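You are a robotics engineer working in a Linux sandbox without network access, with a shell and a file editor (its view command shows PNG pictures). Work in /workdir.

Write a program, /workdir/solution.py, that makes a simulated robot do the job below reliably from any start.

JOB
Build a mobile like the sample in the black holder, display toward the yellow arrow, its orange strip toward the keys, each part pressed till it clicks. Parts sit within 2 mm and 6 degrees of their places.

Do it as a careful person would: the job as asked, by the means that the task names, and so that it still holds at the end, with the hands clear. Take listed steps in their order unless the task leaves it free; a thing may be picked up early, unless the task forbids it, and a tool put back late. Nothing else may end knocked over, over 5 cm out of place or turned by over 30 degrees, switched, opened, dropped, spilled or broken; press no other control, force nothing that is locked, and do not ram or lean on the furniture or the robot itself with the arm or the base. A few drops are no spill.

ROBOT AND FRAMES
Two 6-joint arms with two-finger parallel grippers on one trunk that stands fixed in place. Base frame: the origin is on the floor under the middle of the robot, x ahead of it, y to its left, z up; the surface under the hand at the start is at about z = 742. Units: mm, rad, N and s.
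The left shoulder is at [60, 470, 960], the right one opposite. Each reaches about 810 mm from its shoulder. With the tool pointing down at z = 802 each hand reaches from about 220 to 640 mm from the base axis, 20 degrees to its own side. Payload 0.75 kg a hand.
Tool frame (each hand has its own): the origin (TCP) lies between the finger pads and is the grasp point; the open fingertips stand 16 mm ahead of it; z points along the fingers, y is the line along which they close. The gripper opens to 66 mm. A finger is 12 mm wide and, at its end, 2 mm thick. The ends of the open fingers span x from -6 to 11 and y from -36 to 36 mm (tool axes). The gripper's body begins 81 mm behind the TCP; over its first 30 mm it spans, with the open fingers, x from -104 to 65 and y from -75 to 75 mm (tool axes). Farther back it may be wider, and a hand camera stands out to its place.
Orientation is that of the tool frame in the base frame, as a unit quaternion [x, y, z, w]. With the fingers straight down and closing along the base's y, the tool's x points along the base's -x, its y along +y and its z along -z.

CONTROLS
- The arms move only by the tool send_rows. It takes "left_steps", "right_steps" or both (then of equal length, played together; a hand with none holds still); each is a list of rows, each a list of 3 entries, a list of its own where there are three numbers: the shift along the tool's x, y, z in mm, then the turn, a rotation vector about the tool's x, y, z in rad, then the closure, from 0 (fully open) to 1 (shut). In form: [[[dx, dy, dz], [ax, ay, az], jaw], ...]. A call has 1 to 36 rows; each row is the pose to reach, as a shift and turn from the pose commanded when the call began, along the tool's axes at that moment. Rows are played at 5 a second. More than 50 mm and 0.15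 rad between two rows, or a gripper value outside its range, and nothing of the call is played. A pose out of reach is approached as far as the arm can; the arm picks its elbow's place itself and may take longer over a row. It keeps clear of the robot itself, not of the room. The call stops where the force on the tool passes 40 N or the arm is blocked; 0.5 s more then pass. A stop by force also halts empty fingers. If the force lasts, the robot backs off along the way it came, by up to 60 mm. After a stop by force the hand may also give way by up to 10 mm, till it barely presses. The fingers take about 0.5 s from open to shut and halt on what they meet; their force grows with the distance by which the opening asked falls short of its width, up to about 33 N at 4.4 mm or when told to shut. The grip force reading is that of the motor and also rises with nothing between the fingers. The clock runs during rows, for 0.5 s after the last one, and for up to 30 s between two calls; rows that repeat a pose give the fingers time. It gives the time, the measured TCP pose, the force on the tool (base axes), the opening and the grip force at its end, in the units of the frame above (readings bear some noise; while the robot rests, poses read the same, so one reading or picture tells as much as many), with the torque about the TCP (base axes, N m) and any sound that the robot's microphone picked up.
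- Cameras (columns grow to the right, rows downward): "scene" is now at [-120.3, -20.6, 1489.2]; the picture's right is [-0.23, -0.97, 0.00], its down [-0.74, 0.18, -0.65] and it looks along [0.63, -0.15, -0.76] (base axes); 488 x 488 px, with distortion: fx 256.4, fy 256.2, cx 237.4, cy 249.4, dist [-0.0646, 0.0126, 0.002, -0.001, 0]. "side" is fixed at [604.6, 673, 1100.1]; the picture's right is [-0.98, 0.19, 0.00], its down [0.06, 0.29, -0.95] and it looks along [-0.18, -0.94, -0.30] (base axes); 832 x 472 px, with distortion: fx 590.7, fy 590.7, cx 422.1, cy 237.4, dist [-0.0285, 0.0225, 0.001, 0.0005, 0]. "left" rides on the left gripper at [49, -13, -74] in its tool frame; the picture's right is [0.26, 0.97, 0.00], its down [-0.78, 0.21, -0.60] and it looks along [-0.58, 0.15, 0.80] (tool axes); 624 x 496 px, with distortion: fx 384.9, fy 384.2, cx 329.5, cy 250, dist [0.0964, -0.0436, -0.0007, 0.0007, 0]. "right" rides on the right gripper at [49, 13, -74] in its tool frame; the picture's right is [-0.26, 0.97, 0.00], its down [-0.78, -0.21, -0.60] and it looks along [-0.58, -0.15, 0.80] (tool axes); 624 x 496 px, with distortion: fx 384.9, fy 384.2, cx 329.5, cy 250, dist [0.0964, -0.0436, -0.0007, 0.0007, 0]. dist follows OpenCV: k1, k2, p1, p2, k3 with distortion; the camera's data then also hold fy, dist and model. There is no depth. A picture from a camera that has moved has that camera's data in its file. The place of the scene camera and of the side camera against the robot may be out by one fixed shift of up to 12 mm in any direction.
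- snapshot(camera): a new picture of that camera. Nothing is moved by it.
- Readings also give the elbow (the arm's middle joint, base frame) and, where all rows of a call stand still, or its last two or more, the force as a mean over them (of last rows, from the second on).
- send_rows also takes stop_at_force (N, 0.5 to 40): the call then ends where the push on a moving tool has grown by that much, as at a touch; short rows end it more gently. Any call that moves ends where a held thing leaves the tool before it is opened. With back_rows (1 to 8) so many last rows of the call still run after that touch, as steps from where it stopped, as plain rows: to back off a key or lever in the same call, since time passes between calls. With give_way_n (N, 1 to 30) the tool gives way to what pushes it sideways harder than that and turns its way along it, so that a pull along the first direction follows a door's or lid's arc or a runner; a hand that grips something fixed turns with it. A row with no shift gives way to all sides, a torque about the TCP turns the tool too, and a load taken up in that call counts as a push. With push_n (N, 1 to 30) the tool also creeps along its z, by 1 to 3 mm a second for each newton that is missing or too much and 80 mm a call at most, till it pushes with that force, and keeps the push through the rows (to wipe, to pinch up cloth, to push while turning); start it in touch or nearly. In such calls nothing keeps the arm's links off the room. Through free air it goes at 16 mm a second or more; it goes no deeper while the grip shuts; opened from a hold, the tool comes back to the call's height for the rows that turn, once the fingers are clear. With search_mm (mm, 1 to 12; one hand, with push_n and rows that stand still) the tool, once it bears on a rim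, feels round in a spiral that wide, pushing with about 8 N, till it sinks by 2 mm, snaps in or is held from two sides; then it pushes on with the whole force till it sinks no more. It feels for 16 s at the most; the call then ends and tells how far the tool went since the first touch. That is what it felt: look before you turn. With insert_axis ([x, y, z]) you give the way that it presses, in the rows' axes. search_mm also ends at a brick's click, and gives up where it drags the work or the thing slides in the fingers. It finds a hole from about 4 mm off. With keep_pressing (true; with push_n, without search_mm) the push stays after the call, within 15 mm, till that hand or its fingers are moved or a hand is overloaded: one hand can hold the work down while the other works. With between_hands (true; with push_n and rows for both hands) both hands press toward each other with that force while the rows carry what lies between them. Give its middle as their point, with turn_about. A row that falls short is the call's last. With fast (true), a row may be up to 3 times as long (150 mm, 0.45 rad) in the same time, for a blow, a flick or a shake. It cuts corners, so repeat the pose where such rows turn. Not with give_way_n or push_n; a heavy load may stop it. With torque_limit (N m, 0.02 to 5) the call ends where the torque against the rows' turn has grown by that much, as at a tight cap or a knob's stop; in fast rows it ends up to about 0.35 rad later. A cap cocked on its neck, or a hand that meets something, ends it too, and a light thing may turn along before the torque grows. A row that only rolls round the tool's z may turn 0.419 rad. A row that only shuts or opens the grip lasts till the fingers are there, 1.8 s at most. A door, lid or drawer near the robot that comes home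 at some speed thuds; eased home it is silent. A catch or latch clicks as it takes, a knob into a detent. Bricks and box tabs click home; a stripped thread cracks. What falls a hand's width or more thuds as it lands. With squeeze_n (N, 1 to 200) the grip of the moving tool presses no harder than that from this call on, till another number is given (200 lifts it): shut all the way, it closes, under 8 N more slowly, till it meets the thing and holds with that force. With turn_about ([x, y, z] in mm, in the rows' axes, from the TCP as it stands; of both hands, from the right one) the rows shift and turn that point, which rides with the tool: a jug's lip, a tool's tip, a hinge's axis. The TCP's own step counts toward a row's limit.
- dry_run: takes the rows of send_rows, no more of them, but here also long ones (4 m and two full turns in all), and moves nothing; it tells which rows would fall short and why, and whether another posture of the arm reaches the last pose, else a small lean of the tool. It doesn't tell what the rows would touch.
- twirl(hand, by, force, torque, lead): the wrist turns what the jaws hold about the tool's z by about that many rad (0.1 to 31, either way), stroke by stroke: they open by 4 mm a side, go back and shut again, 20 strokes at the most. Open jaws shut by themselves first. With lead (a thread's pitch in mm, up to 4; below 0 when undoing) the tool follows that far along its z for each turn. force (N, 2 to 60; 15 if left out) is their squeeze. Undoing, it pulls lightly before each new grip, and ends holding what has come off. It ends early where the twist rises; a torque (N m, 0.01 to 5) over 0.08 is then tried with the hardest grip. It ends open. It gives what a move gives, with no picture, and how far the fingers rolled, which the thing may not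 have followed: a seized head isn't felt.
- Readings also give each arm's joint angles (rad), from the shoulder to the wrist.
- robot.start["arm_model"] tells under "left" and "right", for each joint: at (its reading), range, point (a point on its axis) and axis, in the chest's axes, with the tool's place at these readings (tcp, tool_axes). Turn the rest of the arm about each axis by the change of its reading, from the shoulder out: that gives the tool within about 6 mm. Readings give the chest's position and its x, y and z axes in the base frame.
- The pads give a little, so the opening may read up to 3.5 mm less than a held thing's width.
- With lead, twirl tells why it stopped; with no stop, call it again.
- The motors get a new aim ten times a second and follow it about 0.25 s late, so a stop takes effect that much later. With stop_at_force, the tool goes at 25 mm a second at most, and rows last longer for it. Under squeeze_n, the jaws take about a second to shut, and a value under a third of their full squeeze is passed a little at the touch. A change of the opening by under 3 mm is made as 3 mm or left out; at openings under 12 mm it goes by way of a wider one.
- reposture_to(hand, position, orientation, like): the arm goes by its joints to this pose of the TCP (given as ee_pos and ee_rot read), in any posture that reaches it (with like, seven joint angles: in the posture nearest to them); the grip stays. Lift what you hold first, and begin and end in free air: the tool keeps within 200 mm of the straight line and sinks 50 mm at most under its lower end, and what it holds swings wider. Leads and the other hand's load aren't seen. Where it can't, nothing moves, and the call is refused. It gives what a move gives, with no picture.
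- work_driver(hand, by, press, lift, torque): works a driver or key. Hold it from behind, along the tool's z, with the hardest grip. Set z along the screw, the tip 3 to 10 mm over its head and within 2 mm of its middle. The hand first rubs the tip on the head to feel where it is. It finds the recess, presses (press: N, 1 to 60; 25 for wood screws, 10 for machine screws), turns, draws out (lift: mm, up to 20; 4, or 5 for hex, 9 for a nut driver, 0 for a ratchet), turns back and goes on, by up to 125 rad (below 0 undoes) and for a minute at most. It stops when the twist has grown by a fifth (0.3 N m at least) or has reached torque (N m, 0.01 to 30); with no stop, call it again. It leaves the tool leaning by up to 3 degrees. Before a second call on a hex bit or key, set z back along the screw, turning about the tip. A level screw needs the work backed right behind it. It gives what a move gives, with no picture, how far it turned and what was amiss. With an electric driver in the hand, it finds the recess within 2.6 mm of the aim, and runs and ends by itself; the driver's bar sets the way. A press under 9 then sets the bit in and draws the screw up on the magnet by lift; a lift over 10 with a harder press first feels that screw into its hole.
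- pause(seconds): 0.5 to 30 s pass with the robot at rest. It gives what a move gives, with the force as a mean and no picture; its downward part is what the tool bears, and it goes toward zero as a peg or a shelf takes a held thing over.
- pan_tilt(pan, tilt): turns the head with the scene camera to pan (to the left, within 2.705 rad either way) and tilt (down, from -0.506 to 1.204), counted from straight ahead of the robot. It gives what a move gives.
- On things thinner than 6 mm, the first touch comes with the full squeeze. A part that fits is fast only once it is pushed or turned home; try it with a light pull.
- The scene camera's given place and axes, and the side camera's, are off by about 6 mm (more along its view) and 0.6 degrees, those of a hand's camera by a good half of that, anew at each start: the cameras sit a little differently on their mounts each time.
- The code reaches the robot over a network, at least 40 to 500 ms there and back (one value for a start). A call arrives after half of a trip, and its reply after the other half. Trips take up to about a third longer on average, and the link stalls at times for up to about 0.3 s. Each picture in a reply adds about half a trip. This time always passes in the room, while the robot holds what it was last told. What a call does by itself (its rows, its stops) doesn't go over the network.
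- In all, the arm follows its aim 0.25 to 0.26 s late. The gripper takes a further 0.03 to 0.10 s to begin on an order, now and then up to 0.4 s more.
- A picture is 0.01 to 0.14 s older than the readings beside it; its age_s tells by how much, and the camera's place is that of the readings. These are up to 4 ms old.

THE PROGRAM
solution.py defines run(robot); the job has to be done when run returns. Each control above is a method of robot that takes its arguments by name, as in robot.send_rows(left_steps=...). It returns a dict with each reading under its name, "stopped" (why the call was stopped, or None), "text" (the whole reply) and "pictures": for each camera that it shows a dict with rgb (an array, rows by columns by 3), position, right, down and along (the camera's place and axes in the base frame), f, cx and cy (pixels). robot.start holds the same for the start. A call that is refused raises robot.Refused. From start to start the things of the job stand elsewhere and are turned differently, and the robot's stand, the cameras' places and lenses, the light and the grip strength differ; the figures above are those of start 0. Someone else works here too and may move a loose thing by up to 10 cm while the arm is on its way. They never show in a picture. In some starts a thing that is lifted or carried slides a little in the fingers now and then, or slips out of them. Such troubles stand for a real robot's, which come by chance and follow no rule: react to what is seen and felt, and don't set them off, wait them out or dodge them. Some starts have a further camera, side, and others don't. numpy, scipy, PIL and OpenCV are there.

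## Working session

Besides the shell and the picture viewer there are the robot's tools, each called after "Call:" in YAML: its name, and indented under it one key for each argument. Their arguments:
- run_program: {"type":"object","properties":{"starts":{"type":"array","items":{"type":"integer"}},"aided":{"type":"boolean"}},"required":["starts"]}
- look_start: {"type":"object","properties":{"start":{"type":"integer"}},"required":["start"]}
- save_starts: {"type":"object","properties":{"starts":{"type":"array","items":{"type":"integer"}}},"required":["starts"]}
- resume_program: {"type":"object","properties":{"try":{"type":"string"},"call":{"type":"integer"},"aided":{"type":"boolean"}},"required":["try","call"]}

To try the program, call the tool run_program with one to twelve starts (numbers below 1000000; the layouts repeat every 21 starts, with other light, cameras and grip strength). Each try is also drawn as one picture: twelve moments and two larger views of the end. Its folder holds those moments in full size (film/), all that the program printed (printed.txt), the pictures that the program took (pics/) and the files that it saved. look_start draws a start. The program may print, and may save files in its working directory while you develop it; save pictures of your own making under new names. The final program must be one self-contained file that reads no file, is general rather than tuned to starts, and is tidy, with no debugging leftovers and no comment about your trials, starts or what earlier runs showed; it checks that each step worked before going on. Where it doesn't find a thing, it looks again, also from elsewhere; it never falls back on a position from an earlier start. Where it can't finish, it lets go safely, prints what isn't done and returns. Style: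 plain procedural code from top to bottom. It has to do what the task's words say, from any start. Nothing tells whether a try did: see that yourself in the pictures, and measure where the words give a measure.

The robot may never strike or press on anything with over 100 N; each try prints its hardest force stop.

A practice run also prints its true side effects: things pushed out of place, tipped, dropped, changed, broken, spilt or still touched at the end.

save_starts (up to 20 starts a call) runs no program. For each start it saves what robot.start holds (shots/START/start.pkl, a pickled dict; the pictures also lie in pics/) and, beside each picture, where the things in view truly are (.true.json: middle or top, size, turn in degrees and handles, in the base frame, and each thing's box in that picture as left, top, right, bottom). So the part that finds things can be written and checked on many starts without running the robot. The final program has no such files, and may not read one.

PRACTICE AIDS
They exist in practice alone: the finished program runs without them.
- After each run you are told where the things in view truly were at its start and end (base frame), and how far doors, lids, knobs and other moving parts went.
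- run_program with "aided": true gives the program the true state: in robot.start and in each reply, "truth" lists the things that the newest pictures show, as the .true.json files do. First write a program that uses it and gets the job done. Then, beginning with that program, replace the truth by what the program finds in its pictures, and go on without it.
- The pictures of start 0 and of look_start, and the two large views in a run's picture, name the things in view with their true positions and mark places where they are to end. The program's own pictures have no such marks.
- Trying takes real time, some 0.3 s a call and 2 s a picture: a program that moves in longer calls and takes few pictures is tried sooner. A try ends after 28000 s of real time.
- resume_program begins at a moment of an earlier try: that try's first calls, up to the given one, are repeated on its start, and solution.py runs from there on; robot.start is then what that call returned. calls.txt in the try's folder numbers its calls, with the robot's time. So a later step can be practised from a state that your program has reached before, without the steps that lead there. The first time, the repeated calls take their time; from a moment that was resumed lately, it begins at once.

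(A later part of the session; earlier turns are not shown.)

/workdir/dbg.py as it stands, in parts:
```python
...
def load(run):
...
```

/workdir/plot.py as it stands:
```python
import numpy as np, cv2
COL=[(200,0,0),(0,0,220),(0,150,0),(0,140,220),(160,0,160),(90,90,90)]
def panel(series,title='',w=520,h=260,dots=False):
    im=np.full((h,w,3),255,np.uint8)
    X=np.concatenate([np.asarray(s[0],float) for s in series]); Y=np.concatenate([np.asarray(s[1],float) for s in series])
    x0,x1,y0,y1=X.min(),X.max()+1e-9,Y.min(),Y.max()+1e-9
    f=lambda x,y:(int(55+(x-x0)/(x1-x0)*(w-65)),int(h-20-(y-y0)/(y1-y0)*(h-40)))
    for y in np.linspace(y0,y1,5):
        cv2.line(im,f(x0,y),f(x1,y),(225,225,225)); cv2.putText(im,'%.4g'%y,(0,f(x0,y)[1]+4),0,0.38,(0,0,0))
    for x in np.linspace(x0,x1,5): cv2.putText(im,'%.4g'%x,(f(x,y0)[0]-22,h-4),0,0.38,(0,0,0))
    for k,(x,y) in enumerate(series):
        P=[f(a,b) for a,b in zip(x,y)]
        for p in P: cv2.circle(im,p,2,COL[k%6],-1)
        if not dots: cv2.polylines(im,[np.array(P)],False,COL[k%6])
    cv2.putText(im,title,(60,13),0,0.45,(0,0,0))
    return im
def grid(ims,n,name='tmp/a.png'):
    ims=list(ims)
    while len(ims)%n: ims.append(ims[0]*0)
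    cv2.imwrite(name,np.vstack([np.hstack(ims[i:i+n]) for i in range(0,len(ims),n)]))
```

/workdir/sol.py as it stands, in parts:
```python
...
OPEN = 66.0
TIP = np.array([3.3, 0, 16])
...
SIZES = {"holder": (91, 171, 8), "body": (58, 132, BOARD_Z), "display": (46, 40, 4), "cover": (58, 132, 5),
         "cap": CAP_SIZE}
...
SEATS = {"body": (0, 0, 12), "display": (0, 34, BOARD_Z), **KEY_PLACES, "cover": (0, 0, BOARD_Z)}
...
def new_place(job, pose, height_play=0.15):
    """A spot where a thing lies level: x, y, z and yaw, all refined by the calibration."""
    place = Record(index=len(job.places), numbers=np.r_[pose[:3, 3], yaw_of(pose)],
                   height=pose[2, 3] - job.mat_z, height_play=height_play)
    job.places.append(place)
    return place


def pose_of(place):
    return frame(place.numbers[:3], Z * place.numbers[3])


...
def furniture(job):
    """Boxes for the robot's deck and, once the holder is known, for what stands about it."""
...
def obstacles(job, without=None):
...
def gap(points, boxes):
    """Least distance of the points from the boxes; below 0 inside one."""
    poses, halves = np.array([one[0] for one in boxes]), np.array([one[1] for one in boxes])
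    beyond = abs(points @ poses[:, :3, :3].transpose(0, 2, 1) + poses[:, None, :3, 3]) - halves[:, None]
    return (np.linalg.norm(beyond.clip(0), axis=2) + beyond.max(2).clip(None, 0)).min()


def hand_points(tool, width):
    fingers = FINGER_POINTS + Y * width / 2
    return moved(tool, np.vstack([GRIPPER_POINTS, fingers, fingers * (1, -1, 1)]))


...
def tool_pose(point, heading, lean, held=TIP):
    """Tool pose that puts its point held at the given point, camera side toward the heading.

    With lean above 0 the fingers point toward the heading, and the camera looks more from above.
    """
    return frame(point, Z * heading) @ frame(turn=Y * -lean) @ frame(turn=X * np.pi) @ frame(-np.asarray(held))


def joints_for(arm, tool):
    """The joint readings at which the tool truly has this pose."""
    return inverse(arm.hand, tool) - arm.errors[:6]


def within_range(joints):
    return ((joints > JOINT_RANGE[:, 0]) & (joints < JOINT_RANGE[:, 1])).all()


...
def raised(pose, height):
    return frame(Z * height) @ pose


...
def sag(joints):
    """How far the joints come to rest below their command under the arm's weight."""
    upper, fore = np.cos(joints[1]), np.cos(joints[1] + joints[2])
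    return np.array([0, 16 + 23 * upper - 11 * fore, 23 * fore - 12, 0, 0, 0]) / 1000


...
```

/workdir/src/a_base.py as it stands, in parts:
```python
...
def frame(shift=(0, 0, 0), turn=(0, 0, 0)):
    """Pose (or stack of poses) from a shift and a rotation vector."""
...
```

```bash
cd /workdir && cat src/c_vision.py src/d_map.py; cat solution.py harness.py dbg.py build.py
```

```text
# ---------------------------------------------------------------- pictures

def new_view(arm, picture):
    """A hand camera's picture with the arm's joint angles and a mask of what the fingers leave free."""
    view = Record(arm=arm, rgb=cv2.GaussianBlur(picture["rgb"].astype(np.float32), (0, 0), 0.6),
                  joints=inverse(arm.hand, camera_pose(picture) @ np.linalg.inv(arm.mount)),
                  focus=np.array([picture["f"], picture.get("fy", picture["f"])]),
                  centre=np.array([picture["cx"], picture["cy"]]), lens=picture.get("dist", np.zeros(5)))
    view.free = np.zeros(view.rgb.shape[:2], np.uint8)
    view.free[5:-5, 5:-5] = 1
    for side in (-1, 1):
        for hull in FINGER_HULLS:
            corners = (np.array(hull) + Y * arm.width / 2) * (1, side, 1)
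            pixels = project(view, moved(np.linalg.inv(true_mount(arm)), corners))
            cv2.fillConvexPoly(view.free, cv2.convexHull(pixels.astype(np.int32)), 0)
    view.free = cv2.erode(view.free, np.ones((5, 5), np.uint8))
    return view


def project(view, points):
    """Pixels of points given in the camera's frame."""
    flat = points[..., :2] / np.maximum(points[..., 2:], 1)
    x, y = flat[..., 0], flat[..., 1]
    k1, k2, p1, p2, k3 = view.lens
    r2 = np.minimum(x * x + y * y, 1.5)
    radial = 1 + r2 * (k1 + r2 * (k2 + r2 * k3))
    bent = np.stack([x * (radial + 2 * p1 * y + 2 * p2 * x) + p2 * r2,
                     y * (radial + 2 * p2 * x + 2 * p1 * y) + p1 * r2], -1)
    return bent * view.focus + view.centre


def sample(image, pixels):
    return cv2.remap(image, pixels.astype(np.float32), None, cv2.INTER_LINEAR)


def in_sight(view, points):
    """Which points, given in the camera's frame, fall on a free part of the picture."""
    ahead = points[:, 2] > 0.6 * np.linalg.norm(points, axis=1)
    return ahead & (sample(view.free, project(view, points)[None])[0] > 0)


def plane_grid(size, scale):
    x, y = np.meshgrid(*[(np.arange(count) - (count - 1) / 2) / scale for count in size])
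    return np.dstack([x, y, 0 * x])


def flat_picture(view, plane, size, scale):
    """The plane as seen from above, x along the columns and y along the rows, and its mask."""
    pixels = project(view, moved(np.linalg.inv(true_camera(view)) @ plane, plane_grid(size, scale)))
    return sample(view.rgb, pixels), sample(view.free, pixels) > 0


def pixel_slopes(view, pose, points, normals):
    """Pixels of the points, and how they move along the normals with the six steps of the pose."""
    pixels = project(view, moved(pose, points))
    nudges = np.array([1e-2] * 3 + [1e-4] * 3)
    slopes = [((project(view, moved(pose @ frame(nudge[:3], nudge[3:]), points)) - pixels) * normals).sum(1)
              for nudge in np.diag(nudges)]
    return pixels, np.array(slopes).T / nudges


def find_steps(view, pixels, along, colours, span):
    """Where the colour step lies across each edge sample, within span pixels, and whether it is clear."""
    inward = along[:, ::-1] * (1, -1)
    offsets = np.arange(-span - 1, span + 2)
    lines = pixels[:, None] + offsets[:, None] * inward[:, None]
    profile = sum(sample(view.rgb, lines + aside * along[:, None]) for aside in (-1, 0, 1)) / 3
    rise = np.gradient((profile * colours[:, None]).sum(2), axis=1)
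    best = 1 + np.argmax((rise * np.exp(-0.5 * (offsets / span) ** 2))[:, 1:-1], axis=1)
    before, peak, after = (rise[np.arange(len(best)), best + side] for side in (-1, 0, 1))
    clear = (peak > 4) & (peak >= before) & (peak >= after)
    shift = offsets[best] + 0.5 * (after - before) / np.maximum(2 * peak - before - after, 1e-3)
    return pixels + (shift * clear)[:, None] * inward, inward, clear


def fit_edges(view, edges, guess, play, reaches=(4, 2, 1, 1), masked=True):
    """Fit a model to the picture's edges, starting from a pose in the camera's frame.

    play is how far each of the pose's six steps may differ from the guess. Bright areas look a little
    too wide, which is fitted along. The result holds the pose, the share of the visible edges that
    agree, the share of all that do, and the evidence as linear equations.
    """
    pose, bloom = guess, 0.0
    for reach in reaches:
        used = in_sight(view, moved(pose, edges[:, :3])) if masked else np.ones(len(edges), bool)
        if used.sum() < 20:
            return None
        points, tangents, colours, walls = np.split(edges[used], (3, 6, 9), axis=1)
        facing = ((np.linalg.inv(pose)[:3, 3] - points) * np.cross(tangents, Z)).sum(1) > 0
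        points = points - walls * facing[:, None] * Z
        pixels = project(view, moved(pose, points))
        along = project(view, moved(pose, points + 0.1 * tangents)) - pixels
        span = max(3, int(reach * view.focus[0] / np.linalg.norm(pose[:3, 3])))
        target, inward, clear = find_steps(view, pixels, along / np.linalg.norm(along, axis=1)[:, None], colours, span)
        brighter = np.sign(colours.sum(1))
        for tolerance in np.geomspace(span / 2, span / 5, 4):
            pixels, slopes = pixel_slopes(view, pose, points, inward)
            miss = ((target - pixels) * inward).sum(1) - bloom * brighter
            weight = clear / np.hypot(1, (miss / tolerance) ** 2)
            evidence = np.vstack([np.c_[brighter, slopes, miss] * weight[:, None], np.r_[2, np.zeros(6), -2 * bloom]])
            expected = np.c_[np.zeros(6), np.eye(6), step_between(pose, guess)] / np.array(play)[:, None]
            system = np.vstack([evidence, expected])
            step = np.linalg.lstsq(system[:, :7], system[:, 7], rcond=None)[0]
            fitted, pose, bloom = pose, pose @ frame(step[1:4], step[4:]), bloom + step[0]
    agree = clear & (abs(miss) < 1.0)
    return Record(pose=fitted, evidence=np.linalg.qr(evidence, mode="r")[1:7, 1:], share=agree.mean(),
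                  seen=agree.sum() / len(edges), miss=miss, used=used, agree=agree, clear=clear, bloom=bloom)


def search_edges(view, edges, centre, size, scale=0.4):
    """Likeliest pose of a model that lies level somewhere in a square about the centre."""
    count = cv2.getOptimalDFTSize(int(size * scale))
    rgb, free = flat_picture(view, frame(centre + Z * np.median(edges[:, 2])), (3 * count, 3 * count), 3 * scale)
    free = cv2.erode(cv2.resize(free.astype(np.float32), (count, count), interpolation=cv2.INTER_AREA), None) > 0.9
    rgb = cv2.GaussianBlur(cv2.resize(rgb, (count, count), interpolation=cv2.INTER_AREA), (0, 0), 0.6).transpose(2, 0, 1)
    slope = np.gradient(rgb, axis=2) + 1j * np.gradient(rgb, axis=1)
    spectrum = fft.fft2((slope * free / (np.linalg.norm(slope, axis=0) + 8)).astype(np.complex64))
    best_score, best_pose = -1, None
    for yaw in np.radians(np.arange(0, 360, 6)):
        places = (edges[:, 0] + 1j * edges[:, 1]) * np.exp(1j * yaw) * scale
        inward = (edges[:, 3] + 1j * edges[:, 4]) * np.exp(1j * yaw) * 1j
        pattern = np.zeros((3, count, count), np.complex64)
        np.add.at(pattern, (slice(None), np.round(places.imag).astype(int), np.round(places.real).astype(int)),
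                  inward * edges[:, 6:9].T)
        scores = fft.ifft2((spectrum * fft.fft2(pattern).conj()).sum(0)).real
        row, column = np.unravel_index(scores.argmax(), scores.shape)
        if scores[row, column] > best_score:
            best_score = scores[row, column]
            best_pose = frame(centre + np.r_[(np.array([column, row]) - (count - 1) / 2) / scale, 0], Z * yaw)
    return best_pose


def cap_spots(view, mat_z, scale=1.0, count=600):
    """Places on the mat where something the size of a keycap stands out from it."""
    camera = true_camera(view)
    plane = frame(np.r_[camera[:2, 3] + 150 * camera[:2, 2], mat_z + 5])
    rgb, free = flat_picture(view, plane, (count, count), scale)
    ground = cv2.medianBlur(rgb.astype(np.uint8), 45).astype(np.float32) + 1
    change = np.log((rgb + 8) / (ground + 8))
    marked = (change[..., 0] > 0.3) | (change[..., 1] - change[..., 2] > 0.18)
    marked = cv2.morphologyEx((marked & free).astype(np.uint8), cv2.MORPH_CLOSE, np.ones((4, 4)))
    marked = cv2.morphologyEx(marked, cv2.MORPH_OPEN, np.ones((5, 5)))
    free = cv2.erode(free.astype(np.uint8), np.ones((19, 19)))
    spots = []
    _, _, boxes, middles = cv2.connectedComponentsWithStats(marked)
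    for (_, _, width, height, area), middle in zip(boxes[1:], middles[1:]):
        column, row = middle.astype(int)
        spot = moved(plane, np.r_[(middle - (count - 1) / 2) / scale, -5])
        slant = np.linalg.norm(spot[:2] - camera[:2, 3]) / (camera[2, 3] - mat_z)
        if 45 < area < 330 and max(width, height) < 27 and free[row, column] and slant < 1.0:
            spots.append(spot)
    return spots


def unit_pattern(patches):
    """Patches as rows without mean and of length one, so that their products are correlations."""
    rows = patches.reshape(patches.shape[:-2] + (-1,))
    rows = rows - rows.mean(-1, keepdims=True)
    return rows / np.sqrt(np.einsum("...i,...i", rows, rows) + 1e-3)[..., None]


def vertex(scores, best):
    """How far the true peak of a row of scores lies from its best entry."""
    if not 0 < best < len(scores) - 1:
        return 0.0
    before, peak, after = scores[best - 1:best + 2]
    return 0.5 * (after - before) / max(2 * peak - before - after, 1e-6)


def match_legends(view, guess, keys, turns, reach, stride=1):
    """For each key, how well its legend fits a cap about this pose, and the pose that fits best."""
    margin = round(3 * reach)
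    top = np.linalg.inv(true_camera(view)) @ guess @ frame(Z * CAP_SIZE[2])
    grid = plane_grid((42 + 2 * margin, 31 + 2 * margin), 3)
    points = np.concatenate([moved(top @ turned, grid) for turned in frame(turn=np.outer(turns, Z))])
    greys = sample(view.rgb, project(view, points)).mean(2).reshape(len(turns), *grid.shape[:2])
    windows = np.lib.stride_tricks.sliding_window_view(greys, (31, 42), (1, 2))[:, ::stride, ::stride, ::stride, ::stride]
    softness = np.hypot(0.4 * stride, 2.2 * np.linalg.norm(top[:3, 3]) / view.focus[0])
    legends = np.array([cv2.GaussianBlur(LEGENDS[key], (0, 0), softness)[::stride, ::stride]
                        * (1 if key in ("call", "end") else -1) for key in keys])
    found = []
    for key, scores in zip(keys, np.moveaxis(unit_pattern(windows) @ unit_pattern(legends).T, -1, 0)):
        turn, row, column = np.unravel_index(scores.argmax(), scores.shape)
        shift = np.array([column + vertex(scores[turn, row], column), row + vertex(scores[turn, :, column], row)])
        angle = np.interp(turn + vertex(scores.max(axis=(1, 2)), turn), range(len(turns)), turns)
        pose = guess @ frame(turn=Z * turns[turn]) @ frame(np.r_[(shift * stride - margin) / 3, 0],
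                                                            Z * (angle - turns[turn]))
        found.append(Record(key=key, score=float(scores.max()), pose=pose))
    return sorted(found, key=lambda match: -match.score)


def fit_cap(view, guess, key, reach=1.3, turn=0.1):
    return match_legends(view, guess, [key], np.linspace(-turn, turn, 7), reach)[0]


def read_cap(view, spot):
    """The cap that lies face up at this spot, with its lead over the next likeliest key."""
    rough = match_legends(view, frame(spot), list(KEY_PLACES), np.radians(np.arange(0, 360, 8)), 4, 2)
    best, second = sorted((fit_cap(view, match.pose, match.key) for match in rough[:4]),
                          key=lambda match: -match.score)[:2]
    best.lead = best.score - second.score
    return best


# ---------------------------------------------------------------- map and calibration

PIXEL_NOISE = {"holder": 1.8, "body": 0.4, "display": 0.7, "cover": 0.7, "cap": 0.4, "fingers": 0.8}
ERROR_SPREAD = np.array([0.06] * 6 + [5.0] * 3 + [0.008] * 3)


def new_place(job, pose, height_play=0.15):
    """A spot where a thing lies level: x, y, z and yaw, all refined by the calibration."""
    place = Record(index=len(job.places), numbers=np.r_[pose[:3, 3], yaw_of(pose)],
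                   height=pose[2, 3] - job.mat_z, height_play=height_play)
    job.places.append(place)
    return place


def pose_of(place):
    return frame(place.numbers[:3], Z * place.numbers[3])


def new_sighting(view, fit, kind, place):
    """Six weighted equations for the pose in which a picture shows a place (or, with none, the fingers)."""
    ray = np.linalg.inv(fit.pose)[:3, 3]
    noise = np.diag([0.08 + 0.0006 * np.linalg.norm(ray)] * 3 + [0.005, 0.005, 0.002])
    noise = np.c_[noise, np.r_[0.004 * ray, 0, 0, 0]]
    equations = fit.evidence / PIXEL_NOISE[kind]
    spread = equations[:, :6] @ noise
    equations = np.linalg.solve(np.linalg.cholesky(np.eye(6) + spread @ spread.T), equations)
    return Record(arm=view.arm, joints=view.joints, pose=fit.pose, equations=equations, place=place, misfit=0.0)


def misfits(arm, sightings, errors, numbers):
    tools = forward(arm.hand, np.array([one.joints for one in sightings]) + errors[:6])
    things = frame(numbers[:, :3], numbers[:, 3:] * Z)
    things = np.array([things[one.place.index] if one.place else tool for one, tool in zip(sightings, tools)])
    cameras = tools @ arm.mount @ frame(errors[6:9], errors[9:])
    steps = step_between(cameras @ np.array([one.pose for one in sightings]), things)
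    equations = np.array([one.equations for one in sightings])
    return (equations[..., :6] @ steps[..., None])[..., 0] - equations[..., 6]


def calibrate(job, rounds=3):
    """Adjust the arms' errors, the mat's height and all places to all sightings so far."""
    arms = list(job.arms.values())
    first_place = 12 * len(arms) + 1
    total = first_place + 4 * len(job.places)
    for _ in range(rounds):
        numbers = np.array([place.numbers for place in job.places] + [np.zeros(4)])
        known = np.zeros((first_place + len(job.places), total + 1))
        spread = np.r_[np.tile(ERROR_SPREAD, len(arms)), 1.5]
        known[:first_place, :first_place] = np.diag(1 / spread)
        known[:first_place, -1] = np.r_[np.concatenate([arm.errors for arm in arms]), job.mat_z - MAT_Z] / spread
        for place in job.places:
            known[first_place + place.index, [first_place - 1, first_place + 4 * place.index + 2, -1]] = (
                np.array([-1, 1, place.numbers[2] - job.mat_z - place.height]) / place.height_play)
        blocks = [known]
        for order, arm in enumerate(arms):
            sightings = [one for one in job.sightings if one.arm is arm]
            if not sightings:
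                continue
            now = misfits(arm, sightings, arm.errors, numbers)
            slopes = np.stack([misfits(arm, sightings, arm.errors + nudge[:12], numbers + nudge[12:]) - now
                               for nudge in np.eye(16) * 1e-5], -1) / 1e-5
            for one, miss, slope in zip(sightings, now, slopes):
                one.misfit = np.linalg.norm(miss)
                block = np.zeros((6, total + 1))
                block[:, 12 * order:12 * order + 12], block[:, -1] = slope[:, :12], miss
                if one.place:
                    block[:, first_place + 4 * one.place.index + np.arange(4)] = slope[:, 12:]
                blocks.append(block / np.hypot(1, one.misfit / 4))
        system = np.vstack(blocks)
        normal = system.T @ system
        step = -np.linalg.solve(normal[:-1, :-1] + 1e-6 * np.eye(total), normal[:-1, -1])
        for order, arm in enumerate(arms):
            arm.errors = arm.errors + step[12 * order:12 * order + 12]
        job.mat_z += step[first_place - 1]
        for place, change in zip(job.places, step[first_place:].reshape(-1, 4)):
            place.numbers = place.numbers + change


import sys
sys.path.insert(0,'/workdir')
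from sol import *
from harness import *
np.set_printoptions(precision=2,suppress=True,linewidth=170)
def run(robot):
    robot=Spy(robot); rng=np.random.default_rng(1)
    job=Record(robot=robot,arms={h:new_arm(robot.start,h) for h in ('left','right')},places=[],sightings=[],mat_z=MAT_Z,holder=new_part('holder'),parts={n:new_part(n) for n in SEATS})
    try:
        for arm in job.arms.values(): anchor(job,arm)
        robot.tag='holder'; find_holder(job)
        for arm in job.arms.values(): robot.tag='cal'; calibrate_arm(job,arm)
        robot.tag='survey'; survey(job,job.parts.values())
        print('missing',[p.name for p in job.parts.values() if not p.place],'pictures',[sum(e[0]=='snapshot' and e[3]==t for e in robot.log) for t in ('holder','cal','survey')])
        checkpoint(job,'survey')
        arm=job.arms['right']; take_arm(job,arm); robot.tag='trimtest'; n=0
        while n<10:
            T=tool_pose((rng.uniform(380,480),rng.uniform(-150,50),810),rng.uniform(-3.1,3.1),rng.uniform(-.4,.4))
            if not within_range(joints_for(arm,T)): continue
            n+=1; travel(job,arm,joints_for(arm,raised(T,30))); robot.note('new',0)
            move_to(job,arm,raised(T,4),pace=12,rest=1); trim(job,arm,T,TIP,(.2,.2,.3,.01))
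    finally: robot.save()
# dev only: logs every call of the program
import pickle, time, cv2, numpy as np
class Spy:
    def __init__(s,robot): s._r=robot; s.start=robot.start; s.Refused=robot.Refused; s.log=[('start',{},robot.start,'')]; s.tag=''; s.t0=time.time()
    def __getattr__(s,n):
        f=getattr(s._r,n)
        def call(**k):
            r=f(**k); s.log.append((n,k,r,s.tag)); return r
        return call
    def note(s,n,x): s.log.append((n,{},x,s.tag))
    def save(s):
        pickle.dump(s.log,open('log.pkl','wb')); print('calls',len(s.log),'real %.0fs cpu %.0fs'%(time.time()-s.t0,time.process_time()))
def checkpoint(job,name):
    r=job.robot; job.robot=None
    seen={k:p.seen for k,p in [('holder',job.holder),*job.parts.items()]}
    for p in [job.holder,*job.parts.values()]: p.seen=None
    n=sum(1 for e in r.log[1:] if isinstance(e[2],dict) and 'text' in e[2])
    pickle.dump(job,open(f'ck_{name}.pkl','wb')); job.robot=r
    for k,p in [('holder',job.holder),*job.parts.items()]: p.seen=seen[k]
    print('checkpoint',name,'after call',n)
import build; open('/workdir/sol.py','w').write(build.source())
from sol import *
import sol, pickle, time, sys
from plot import grid, panel
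np.set_printoptions(precision=2,suppress=True,linewidth=170)
def draw(im,view,edges,pose,col=(255,0,255),k=1):
    for u in project(view,moved(pose,edges[:,:3])): cv2.circle(im,tuple(np.round((u+.5)*k-.5).astype(int).tolist()),0 if k==1 else 1,col,-1)
def base(view):
    im=(np.clip(view.rgb/255,0,1)**0.75*255).astype(np.uint8)
    c,_=cv2.findContours(view.free,cv2.RETR_LIST,cv2.CHAIN_APPROX_SIMPLE); cv2.drawContours(im,c,-1,(255,128,0))
    return im
def load(run):
    L=pickle.load(open(f'/workdir/runs/{run}/log.pkl','rb')); st=L[0][2]
    job=Record(arms={h:new_arm(st,h) for h in ('left','right')},places=[],sightings=[],mat_z=MAT_Z)
    P=[]; last=st; T={}
    for n,k,r,tag in L:
        if not isinstance(r,dict): continue
        for t in r.get('truth',[]): T[t['name']]=t
        if 'left_width' in r: last=r
        if n=='snapshot' and k['camera'] in job.arms: P.append((k['camera'],r['pictures'][k['camera']],last,tag,r.get('truth')))
    return L,job,P,T
def mk(job,p):
    arm=job.arms[p[0]]; arm.width=p[2][p[0]+'_width']; return new_view(arm,p[1])
NAMES={'body':'keypad phone body','display':'small display','cover':'red front cover'}
KEYS=dict(zip('call end one two three four five six seven eight nine star zero hash'.split(),'call end 1 2 3 4 5 6 7 8 9 * 0 #'.split()))
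RUNS=['010_start%d'%s for s in (0,1,3,5,8,13,15,16,18,20)]
import glob
def source(): return ''.join(open(f).read() for f in sorted(glob.glob('/workdir/src/*.py'))).rstrip()+'\n'
if __name__=='__main__': open('/workdir/sol.py','w').write(source())
```

```bash
cd /workdir; ls runs | tail -20; ls runs/011_start0; cat > t17.py <<'E'
from dbg import *
for s in (0,3,13):
    L=pickle.load(open(f'runs/011_start{s}/log.pkl','rb'))
    print('start',s)
    k=0
    for n,kw,r,tag in L:
        if tag!='trimtest': continue
        if n=='new':
            k+=1
            if k>5: break
            print('--')
        if n=='trim': print(r[1][:3], '%.3f'%r[1][3], ' cmd-j',((r[3]-r[2]+sag(r[2]))*1000).round(1),'way',r[4], 'bend %.2f'%r[2][2])
E
OPENBLAS_NUM_THREADS=1 python t17.py | head -70
```

```text
006_start13
007_start0
007_start1
008_start0
008_start1
009_start10
009_start13
010_start0
010_start1
010_start13
010_start15
010_start16
010_start18
010_start20
010_start3
010_start5
010_start8
011_start0
011_start13
011_start3
calls.txt
ck_survey.pkl
film
film.png
log.pkl
pics
printed.txt
solution.py
start 0
--
[ 0.05 -1.6  -6.12] -0.001  cmd-j [-4.6 15.4  7.3 -3.3  4.3  6. ] way [-1.    1.    1.   -0.48 -1.    1.  ] bend 0.90
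[ 0.57 -0.21 -0.02] -0.001  cmd-j [-1.  12.5 -0.  -6.9  0.9 -0.5] way [ 0.  1.  0. -1. -1.  0.] bend 0.90
[ 0.15  0.96 -0.  ] -0.003  cmd-j [-0.8 10.8 -2.8 -4.7 -0.2  0. ] way [ 0.   0.7  0.  -1.  -1.   0. ] bend 0.90
[ 0.48  0.53 -0.31] -0.003  cmd-j [-1.   8.4 -1.1  0.1 -5.7  0.7] way [ 0.    0.49  0.    1.   -1.    0.  ] bend 0.90
[-1.36 -0.82  0.01] -0.003  cmd-j [-1.  12.1  1.4  0.5 -1.3 -0.6] way [ 0.  1.  0. -0. -1.  0.] bend 0.90
[-1.22 -0.61  0.2 ] -0.003  cmd-j [-0.3  7.9  3.1  3.6  4.9  0.8] way [0.  0.7 0.  1.  1.  0. ] bend 0.90
[ 0.94  0.96 -0.03] -0.001  cmd-j [-0.6 -8.   0.9  3.3  0.1 -0. ] way [ 0. -1.  0.  1.  1.  0.] bend 0.90
[ 0.25 -0.64 -0.12] -0.001  cmd-j [-1.  -4.6  0.9 -3.5 -0.5 -0.3] way [ 0.  -0.7  0.  -1.  -1.   0. ] bend 0.90
--
[ 0.14  0.87 -3.71] -0.000  cmd-j [ 3.4  7.4 13.9 -0.7 -9.2  5.6] way [ 0.76  1.    1.   -0.73 -1.    1.  ] bend 1.22
[ 0.54 -0.68 -1.44] 0.003  cmd-j [ -0.4   9.1   4.1   1.5 -10.1  -1.6] way [ 0.  1.  0.  1. -1. -0.] bend 1.22
[ 0.22 -0.35 -0.32] 0.003  cmd-j [-0.3  9.9  3.1 -5.1 -8.8 -2.6] way [ 0.  1.  0. -1. -1. -0.] bend 1.22
[-0.63 -0.68 -0.13] 0.002  cmd-j [ 0.5 10.1  3.  -7.6 -2.9  0. ] way [ 0.  1.  0. -1. -0. -0.] bend 1.22
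[-1.21  0.89  0.03] -0.001  cmd-j [-0.1  5.3  6.   1.  -4.1 -2.4] way [ 0.   0.7  0.  -1.   1.  -0. ] bend 1.22
[-0.63 -0.54 -0.41] 0.003  cmd-j [-0.3  4.6  4.8  5.2  0.4 -3.5] way [ 0.    0.49  0.    1.    1.   -0.  ] bend 1.22
[ 0.48  0.39 -0.12] 0.003  cmd-j [ 0.3 10.3  4.   1.3 -1.7 -2.3] way [ 0.  1.  0. -0.  1. -0.] bend 1.22
[0.25 0.17 0.08] 0.003  cmd-j [ 0.4 13.5  3.2  1.  -4.5 -2. ] way [ 0.  1.  0. -0. -1. -0.] bend 1.22
--
[-0.93  0.44 -5.77] -0.000  cmd-j [ 2.7 11.2 14.7  6.3 -8.7 -6.7] way [ 0.53  1.    1.    1.   -1.   -1.  ] bend 1.24
[ 0.7  -0.18 -0.4 ] 0.002  cmd-j [ 0.4 11.3  2.9  2.8 -7.5  1. ] way [ 0.  1.  0.  1. -1. -0.] bend 1.24
[-0.8   0.83 -0.27] -0.000  cmd-j [ 0.6 11.7  3.5  4.8 -8.6 -1.6] way [ 0.  1.  0. -1. -1. -0.] bend 1.24
[ 0.05 -1.14 -0.59] 0.003  cmd-j [ 0.6 12.1  4.1  3.7 -6.3  0.8] way [ 0.  1.  0.  1. -1. -0.] bend 1.24
[0.29 0.25 0.01] 0.002  cmd-j [ 0.8 12.7  2.7 -1.2 -3.8  0.1] way [ 0.  1.  0. -1.  1. -0.] bend 1.24
[-0.36 -0.9   0.11] 0.004  cmd-j [ 0.7 10.3  4.6 -0.6 -4.3 -0.3] way [ 0.   0.7  0.  -0.  -1.  -0. ] bend 1.24
[-0.37 -0.13  0.22] 0.001  cmd-j [ 0.3 -7.1  4.5 -0.5  0.1 -0.6] way [ 0. -1.  0. -1.  1. -0.] bend 1.24
[0.1 0.8 0.1] 0.001  cmd-j [ 1.2 -9.7  3.8  4.7 -2.4  0.5] way [ 0. -1.  0.  1.  1. -0.] bend 1.24
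--
[ 0.22  0.08 -6.21] 0.005  cmd-j [ 0.7 18.   2.  -1.4  5.1 -2.6] way [ 0.18  1.    1.   -1.   -1.    1.  ] bend 1.22
[1.26 1.21 1.42] -0.001  cmd-j [ 0.1 14.4 -7.7 -4.8 -0.4 -2.7] way [ 0.  1.  0. -1. -1.  0.] bend 1.22
[-0.21  0.3  -0.29] 0.000  cmd-j [ 0.5 -7.5 -1.8 -7.  -8.3  6.1] way [ 0. -1.  0. -1. -1.  1.] bend 1.22
[-1.   -1.59 -0.61] 0.001  cmd-j [-0.1 15.3 -0.7  0.7 -1.8 -4.1] way [ 0.  1.  0.  1. -1. -0.] bend 1.22
[-0.89 -1.37 -0.11] -0.001  cmd-j [ -0.2  14.7  -0.6   3.6   7.6 -12.5] way [ 0.  1.  0.  1.  1. -1.] bend 1.22
[1.41 1.67 0.74] 0.002  cmd-j [-0.  -4.  -4.1  1.2  1.9 -1.8] way [ 0. -1.  0.  1.  1. -0.] bend 1.22
[-0.65 -0.66 -0.  ] -0.006  cmd-j [ 0.2 -5.9 -0.8 -3.1  0.5  0.6] way [ 0. -1.  0. -1. -1.  0.] bend 1.22
[-0.66 -0.79 -0.3 ] -0.006  cmd-j [ 0.6 -8.1 -1.9  2.7  9.1  1.4] way [ 0. -1.  0.  1.  1.  0.] bend 1.22
--
[ 0.28 -0.67 -7.65] -0.004  cmd-j [-6.3 24.9 -4.4  6.2  9.6 -2. ] way [-1.  1.  1.  1. -1. -1.] bend 0.71
[0.86 1.12 1.42] 0.000  cmd-j [ -1.7  18.8 -12.6  -0.4   4.4   0.7] way [ 0.  1.  0. -1. -1.  0.] bend 0.71
[-1.1  -2.28  0.65] 0.003  cmd-j [-1.9 -5.6 -5.3  1.1  9.5  2. ] way [ 0. -1.  0.  1. -1. -0.] bend 0.70
[-0.28  0.83  0.04] -0.002  cmd-j [-1.3 -9.2 -3.8 -1.   7.4  1.1] way [ 0. -1.  0. -1.  1.  0.] bend 0.70
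[-0.74  1.04 -0.14] -0.002  cmd-j [-1.5 -6.1 -6.6 10.2  6.1  0.9] way [ 0.  -0.7  0.   1.  -1.   0. ] bend 0.70
[ 0.55 -1.08 -2.99] 0.001  cmd-j [-2.  11.4  1.5  5.9 -3.  -2.3] way [ 0.  1.  0.  1. -1. -0.] bend 0.70
[-0.82 -0.29 -1.75] -0.002  cmd-j [-2.  13.   3.9  3.7 -4.1 -1.2] way [ 0.  1.  0. -1. -1. -0.] bend 0.69
[0.72 0.35 0.2 ] -0.003  cmd-j [-1.8 12.   3.3  6.6 -3.9 -0.4] way [0. 1. 0. 1. 1. 0.] bend 0.69
start 3
--
[ 0.4  -0.22 -7.31] 0.002  cmd-j [ 2.4 19.5  3.4  0.3  1.1  2.5] way [ 1.    1.    1.   -0.12 -1.    1.  ] bend 0.91
[1.65 0.75 0.52] 0.002  cmd-j [-1.5 16.5 -6.2 -4.3 -4.6 -3.8] way [ 0.  1.  0. -1. -1. -0.] bend 0.91
[-0.8  -0.66  0.3 ] -0.000  cmd-j [-1.5 -5.3 -3.5 -3.4 -1.9 -3.9] way [ 0. -1.  0. -1. -1. -0.] bend 0.91
[-0.22  0.14 -1.58] 0.000  cmd-j [-1.1 -9.3  4.1  1.3 -9.8 -2.4] way [ 0. -1.  0.  1.  1. -0.] bend 0.90
[-1.19 -2.48 -0.51] 0.001  cmd-j [-1.2 16.   1.  -1.5  2.5 -3.6] way [ 0.  1.  0.  1. -1. -0.] bend 0.90
[0.74 0.9  2.03] 0.000  cmd-j [-1.  16.3 -1.4 -6.6  3.6 -2.3] way [ 0.  1.  0. -1.  1. -0.] bend 0.91
[-0.09  1.35  1.83] -0.002  cmd-j [-1.  -8.7  2.4  0.3 -5.3 -1.8] way [ 0. -1.  0. -0. -1.  0.] bend 0.90
[-0.24 -0.41  0.81] -0.000  cmd-j [ -1.5 -10.8  -1.2   3.2   1.8  -3.2] way [ 0. -1.  0.  1. -1.  0.] bend 0.90
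--
[ 0.29  0.16 -4.8 ] 0.003  cmd-j [ 3.6 14.9  3.7  1.9  3.9  0.2] way [ 1.    1.    1.    1.   -1.    0.42] bend 1.24
[ 0.55  0.85 -0.17] 0.002  cmd-j [-0.3 14.2 -6.6  2.2  0.6 -3.5] way [ 0.  1.  0. -0. -1. -0.] bend 1.24
[0.79 0.42 0.23] 0.004  cmd-j [ 0.4 13.3 -6.   1.5 -3.3 -2. ] way [ 0.  1.  0.  1. -1. -0.] bend 1.24
[-1.21 -0.63 -0.09] 0.004  cmd-j [-0.1 -9.1 -0.9 -0.4 -3.5 -4.4] way [ 0. -1.  0. -1. -1. -0.] bend 1.23
[-0.14 -0.66 -0.19] -0.002  cmd-j [ 0.3 -6.  -4.8  1.2  5.8 -5.4] way [ 0.  -0.7  0.   1.   1.  -1. ] bend 1.23
[ 1.24  0.44 -0.16] -0.005  cmd-j [-0.1 11.4 -4.9 -4.8  0.2  1.9] way [ 0.  1.  0. -1.  1.  0.] bend 1.23
[-0.14  1.09 -0.06] -0.002  cmd-j [ 0.1 13.1 -2.1  0.1 -8.4  6.3] way [ 0.  1.  0. -1. -1.  1.] bend 1.23
[-1.1  -1.17  0.5 ] 0.002  cmd-j [-0.1  8.8 -2.1  3.6 -0.3 -0.7] way [ 0.   0.7  0.   1.  -1.  -0. ] bend 1.23
--
[-0.94  1.02 -5.33] 0.003  cmd-j [ 6.  16.6  1.8  2.4  6.8 -5.2] way [ 1.  1.  1.  1. -1. -1.] bend 1.26
[0.99 1.15 1.9 ] -0.001  cmd-j [ 2.7 10.6 -5.6  1.1 -0.4 -3.7] way [ 0.  1.  0.  1. -1. -1.] bend 1.25
[-0.14 -0.53 -0.09] -0.001  cmd-j [  2.7 -12.5   1.9  -2.5  -7.8   1.9] way [ 0. -1.  0.  0. -1.  0.] bend 1.25
[-1.23  0.12 -0.11] -0.003  cmd-j [  2.6 -11.7   2.4   1.1  -1.7   0.4] way [ 0.  -0.7  0.  -1.   1.   0. ] bend 1.25
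```

View /workdir/start0/pics/000_scene.png

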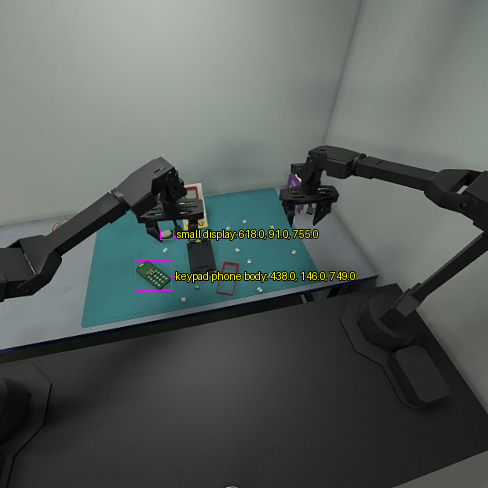

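```bash
cd /workdir && ls runs/009_start10/pics | head -40; ls runs/009_start13/pics | wc -l; ls runs/006_start13/pics; cat plot.py; cat runs/011_start0/calls.txt | tail -5; cat runs/011_start0/printed.txt
```

```text
000_left.json
000_left.png
000_right.json
000_right.png
000_scene.json
000_scene.png
000_side.json
000_side.png
008_left.json
008_left.png
010_left.json
010_left.png
012_left.json
012_left.png
017_left.json
017_left.png
019_left.json
019_left.png
022_left.json
022_left.png
027_left.json
027_left.png
031_left.json
031_left.png
034_left.json
034_left.png
038_left.json
038_left.png
043_left.json
043_left.png
048_left.json
048_left.png
052_left.json
052_left.png
057_left.json
057_left.png
062_left.json
062_left.png
064_left.json
064_left.png
116
000_left.json
000_left.png
000_right.json
000_right.png
000_scene.json
000_scene.png
000_side.json
000_side.png
008_right.json
008_right.png
010_right.json
010_right.png
012_right.json
012_right.png
015_right.json
015_right.png
017_right.json
017_right.png
019_right.json
019_right.png
022_right.json
022_right.png
024_right.json
024_right.png
026_right.json
026_right.png
029_right.json
029_right.png
031_right.json
031_right.png
033_right.json
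033_right.png
036_right.json
036_right.png
038_right.json
038_right.png
040_right.json
040_right.png
043_right.json
043_right.png
045_right.json
045_right.png
047_right.json
047_right.png
050_right.json
050_right.png
052_right.json
052_right.png
055_right.json
055_right.png
057_right.json
057_right.png
059_right.json
059_right.png
062_right.json
062_right.png
064_right.json
064_right.png
067_right.json
067_right.png
069_right.json
069_right.png
071_right.json
071_right.png
074_right.json
074_right.png
076_right.json
076_right.png
078_right.json
078_right.png
081_right.json
081_right.png
083_right.json
083_right.png
085_right.json
085_right.png
088_right.json
088_right.png
090_right.json
090_right.png
093_right.json
093_right.png
097_right.json
097_right.png
102_right.json
102_right.png
106_right.json
106_right.png
111_right.json
111_right.png
115_right.json
115_right.png
120_right.json
120_right.png
125_right.json
125_right.png
129_right.json
129_right.png
134_right.json
134_right.png
138_right.json
138_right.png
143_right.json
143_right.png
147_right.json
147_right.png
152_right.json
152_right.png
156_right.json
156_right.png
160_right.json
160_right.png
165_right.json
165_right.png
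169_right.json
169_right.png
174_right.json
174_right.png
178_right.json
178_right.png
182_right.json
182_right.png
187_right.json
187_right.png
191_right.json
191_right.png
196_right.json
196_right.png
200_right.json
200_right.png
import numpy as np, cv2
COL=[(200,0,0),(0,0,220),(0,150,0),(0,140,220),(160,0,160),(90,90,90)]
def panel(series,title='',w=520,h=260,dots=False):
    im=np.full((h,w,3),255,np.uint8)
    X=np.concatenate([np.asarray(s[0],float) for s in series]); Y=np.concatenate([np.asarray(s[1],float) for s in series])
    x0,x1,y0,y1=X.min(),X.max()+1e-9,Y.min(),Y.max()+1e-9
    f=lambda x,y:(int(55+(x-x0)/(x1-x0)*(w-65)),int(h-20-(y-y0)/(y1-y0)*(h-40)))
    for y in np.linspace(y0,y1,5):
        cv2.line(im,f(x0,y),f(x1,y),(225,225,225)); cv2.putText(im,'%.4g'%y,(0,f(x0,y)[1]+4),0,0.38,(0,0,0))
    for x in np.linspace(x0,x1,5): cv2.putText(im,'%.4g'%x,(f(x,y0)[0]-22,h-4),0,0.38,(0,0,0))
    for k,(x,y) in enumerate(series):
        P=[f(a,b) for a,b in zip(x,y)]
        for p in P: cv2.circle(im,p,2,COL[k%6],-1)
        if not dots: cv2.polylines(im,[np.array(P)],False,COL[k%6])
    cv2.putText(im,title,(60,13),0,0.45,(0,0,0))
    return im
def grid(ims,n,name='tmp/a.png'):
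    ims=list(ims)
    while len(ims)%n: ims.append(ims[0]*0)
    cv2.imwrite(name,np.vstack([np.hstack(ims[i:i+n]) for i in range(0,len(ims),n)]))
183 407.7 s send_rows
184 408.9 s send_rows
185 410.2 s send_rows
186 411.5 s send_rows
187 412.7 s send_rows
missing [] pictures [2, 8, 16]
checkpoint survey after call 85
calls 300 real 398s cpu 25s
```

View /workdir/start0/pics/000_side.png

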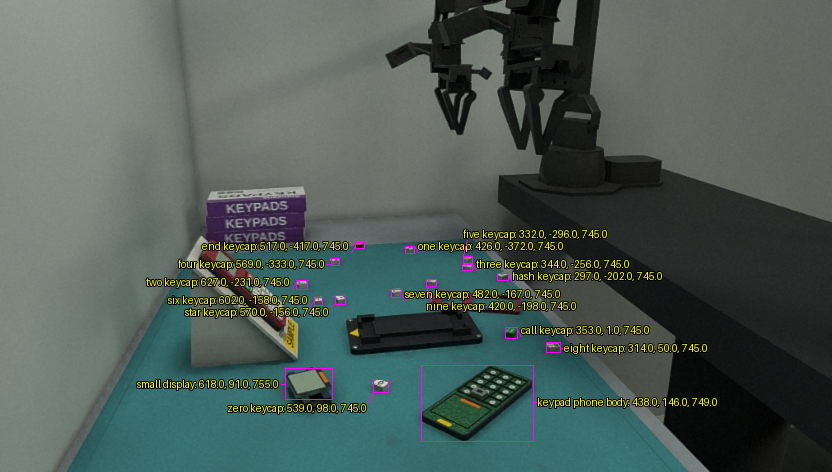

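```bash
cd /workdir
cat > src/g_assemble.py <<'E'
# ---------------------------------------------------------------- grips

HOVER = 35.0
GRIP_LEVEL = {"body": 1.8, "display": 1.7, "cap": 3.8, "cover": 1.2}
LEANS = np.radians(np.arange(-32, 33, 4))


def tip_pose(point, heading, lean):
    """Tool pose with the fingertips' lowest corner at the point's height, their bearing part right over it."""
    inward = 5.85 * max(0.0, 1 - abs(lean) / 0.61)
    held = TIP - X * np.sign(lean) * (5.85 - inward)
    return tool_pose(np.add(point, Z * inward * np.sin(abs(lean))), heading, lean, held)


def grips(part):
    """Ways to hold a part: the tool's pose in the part's frame, the width between the fingers, the lean."""
    width, length, _ = SIZES[part.kind]
    return [Record(tool=tip_pose(Z * GRIP_LEVEL[part.kind], heading, lean), width=across, lean=lean, heading=heading)
            for heading, across in ((0, length), (np.pi, length), (np.pi / 2, width), (-np.pi / 2, width))
            for lean in LEANS if across < OPEN]


def opening_for(grip):
    return min(OPEN, grip.width + 12)


def posture_cost(job, arm, tool):
    """How awkward it is to work in this pose and above it; infinite where the arm can't."""
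    low, high = (joints_for(arm, raised(tool, height)) for height in (0, HOVER))
    if not (within_range(low) and within_range(high)) or gap(hand_points(tool, OPEN), furniture(job)) < 12:
        return np.inf
    return 4 * max(0, 0.95 - min(low[2], high[2])) ** 2 + max(0, 0.7 - low[4]) ** 2


def reach_cost(job, arm, part, pose, grip):
    """The same for gripping a loose part in this pose, with other things in the fingers' way counted in."""
    tool = pose @ grip.tool
    cost = posture_cost(job, arm, tool)
    if cost < np.inf:
        room = gap(hand_points(tool, opening_for(grip)), obstacles(job, part))
        cost += np.inf if room < 1 else 1 / room
    return cost


def seat_of(job, part):
    base = job.holder if part.kind == "body" else job.parts["body"]
    return pose_of(base.place) @ frame(SEATS[part.name])


def plans(job, part):
    """Arms and grips that take the part from where it lies to its seat, the best first."""
    found = [(posture_cost(job, arm, seat_of(job, part) @ grip.tool) + 2 * (grip.lean - 0.05) ** 2
              + reach_cost(job, arm, part, pose_of(part.place), grip), arm, grip)
             for arm in job.arms.values() for grip in grips(part)]
    return sorted((plan for plan in found if plan[0] < np.inf), key=lambda plan: plan[0])


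E
cat > t18.py <<'E'
from dbg import *
for s in (0,3,13):
    job=pickle.load(open(f'runs/011_start{s}/ck_survey.pkl','rb'))
    H=pose_of(job.holder.place); print('start',s,'holder',job.holder.place.numbers)
    b=job.parts['body']; t=time.time()
    for n,p in job.parts.items():
        pl=plans(job,p)
        if pl:
            c,a,g=pl[0]; print(n,p.place.numbers[:2].round(),len(pl),'%.2f'%c,a.hand,round(np.degrees(g.heading)),round(np.degrees(g.lean)),'bend %.2f %.2f'%(joints_for(a,pose_of(p.place)@g.tool)[2],joints_for(a,seat_of(job,p)@g.tool)[2]))
        else: print(n,p.place.numbers[:2].round(),'NONE')
        if n=='body': b.place=new_place(job,seat_of(job,b))
    print(time.time()-t)
E
OPENBLAS_NUM_THREADS=1 python t18.py
```

```text
start 0 holder [478.67 -29.75 741.41  -1.58]
body [439. 147.] 2 1.29 left 90 32 bend 1.26 0.52
display [618.  90.] NONE
call [351.   2.] 13 0.57 right 90 24 bend 0.84 0.73
end [ 514. -418.] 28 0.21 right 90 16 bend 1.29 0.82
1 [ 424. -373.] 17 0.30 right 180 20 bend 1.63 0.80
2 [ 625. -233.] 10 0.30 right 180 24 bend 1.03 0.96
3 [ 341. -255.] 28 0.17 right 90 16 bend 1.65 0.88
4 [ 566. -334.] 17 0.30 right 90 20 bend 1.14 0.80
5 [ 329. -295.] 13 0.28 right 90 12 bend 2.01 0.77
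6 [ 601. -159.] NONE
7 [ 480. -168.] 31 0.18 right 180 16 bend 1.40 0.87
8 [313.  52.] 34 0.15 right 90 12 bend 0.96 0.84
9 [ 418. -198.] 41 0.09 right 180 8 bend 1.53 0.90
* [ 568. -157.] NONE
0 [539.  98.] NONE
# [ 294. -201.] 7 0.23 right 0 0 bend 1.87 0.75
cover [ 367. -108.] 13 0.47 right 90 20 bend 1.43 0.78
3.35231351852417
start 3 holder [430.3   36.16 741.48  -0.78]
body [272.  50.] 11 0.36 left -90 12 bend 1.48 0.70
display [427. 182.] 31 0.11 left 180 -8 bend 1.47 0.91
call [414. -84.] 9 0.40 right 90 20 bend 1.45 0.81
end [324. -48.] 28 0.34 left 180 -16 bend 0.88 0.98
1 [538.  40.] 8 0.60 left -90 28 bend 0.81 0.83
2 [295. -67.] 16 0.59 left -90 16 bend 0.77 0.70
3 [ 558. -141.] NONE
4 [ 540. -328.] 12 0.14 right 90 16 bend 0.96 0.90
5 [ 607. -254.] 11 0.20 right 90 20 bend 1.10 1.02
6 [587.  16.] NONE
7 [ 679. -132.] NONE
8 [ 389. -103.] 33 0.24 right -90 -12 bend 1.41 0.87
9 [ 465. -224.] 22 0.44 right 90 24 bend 0.78 1.20
* [ 535. -238.] 30 0.08 right 90 12 bend 0.91 0.99
0 [514. -66.] 25 0.43 right 90 20 bend 0.72 1.18
# [ 520. -149.] 32 0.18 right -90 -8 bend 0.96 0.88
cover [246. 260.] 6 0.63 left 90 -20 bend 2.13 0.69
3.54573130607605
start 13 holder [436.02 -80.3  742.53  -1.57]
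body [ 317. -111.] NONE
display [560.  54.] NONE
call [ 349. -317.] 30 0.03 right 180 4 bend 2.00 0.94
end [ 601. -161.] NONE
1 [ 390. -451.] 48 0.03 right 180 4 bend 1.93 1.00
2 [ 559. -107.] NONE
3 [ 554. -279.] 41 0.02 right 0 4 bend 1.01 0.99
4 [ 554. -144.] 10 0.14 right 90 12 bend 0.87 1.16
5 [306.  -7.] 48 0.06 right -90 4 bend 1.02 0.98
6 [ 354. -403.] 53 0.04 right -90 4 bend 2.04 1.06
7 [ 396. -227.] 40 0.03 right 0 0 bend 1.63 1.01
8 [502.  25.] 10 0.71 left 0 28 bend 0.78 0.76
9 [403.  65.] 13 0.33 right 180 24 bend 0.88 1.51
* [ 480. -234.] 46 0.02 right 180 4 bend 1.32 1.17
0 [ 420. -173.] 47 0.03 right 90 4 bend 1.38 1.23
# [271. -17.] 22 0.04 right 0 4 bend 1.16 1.16
cover [335. 158.] NONE
3.4440550804138184
```

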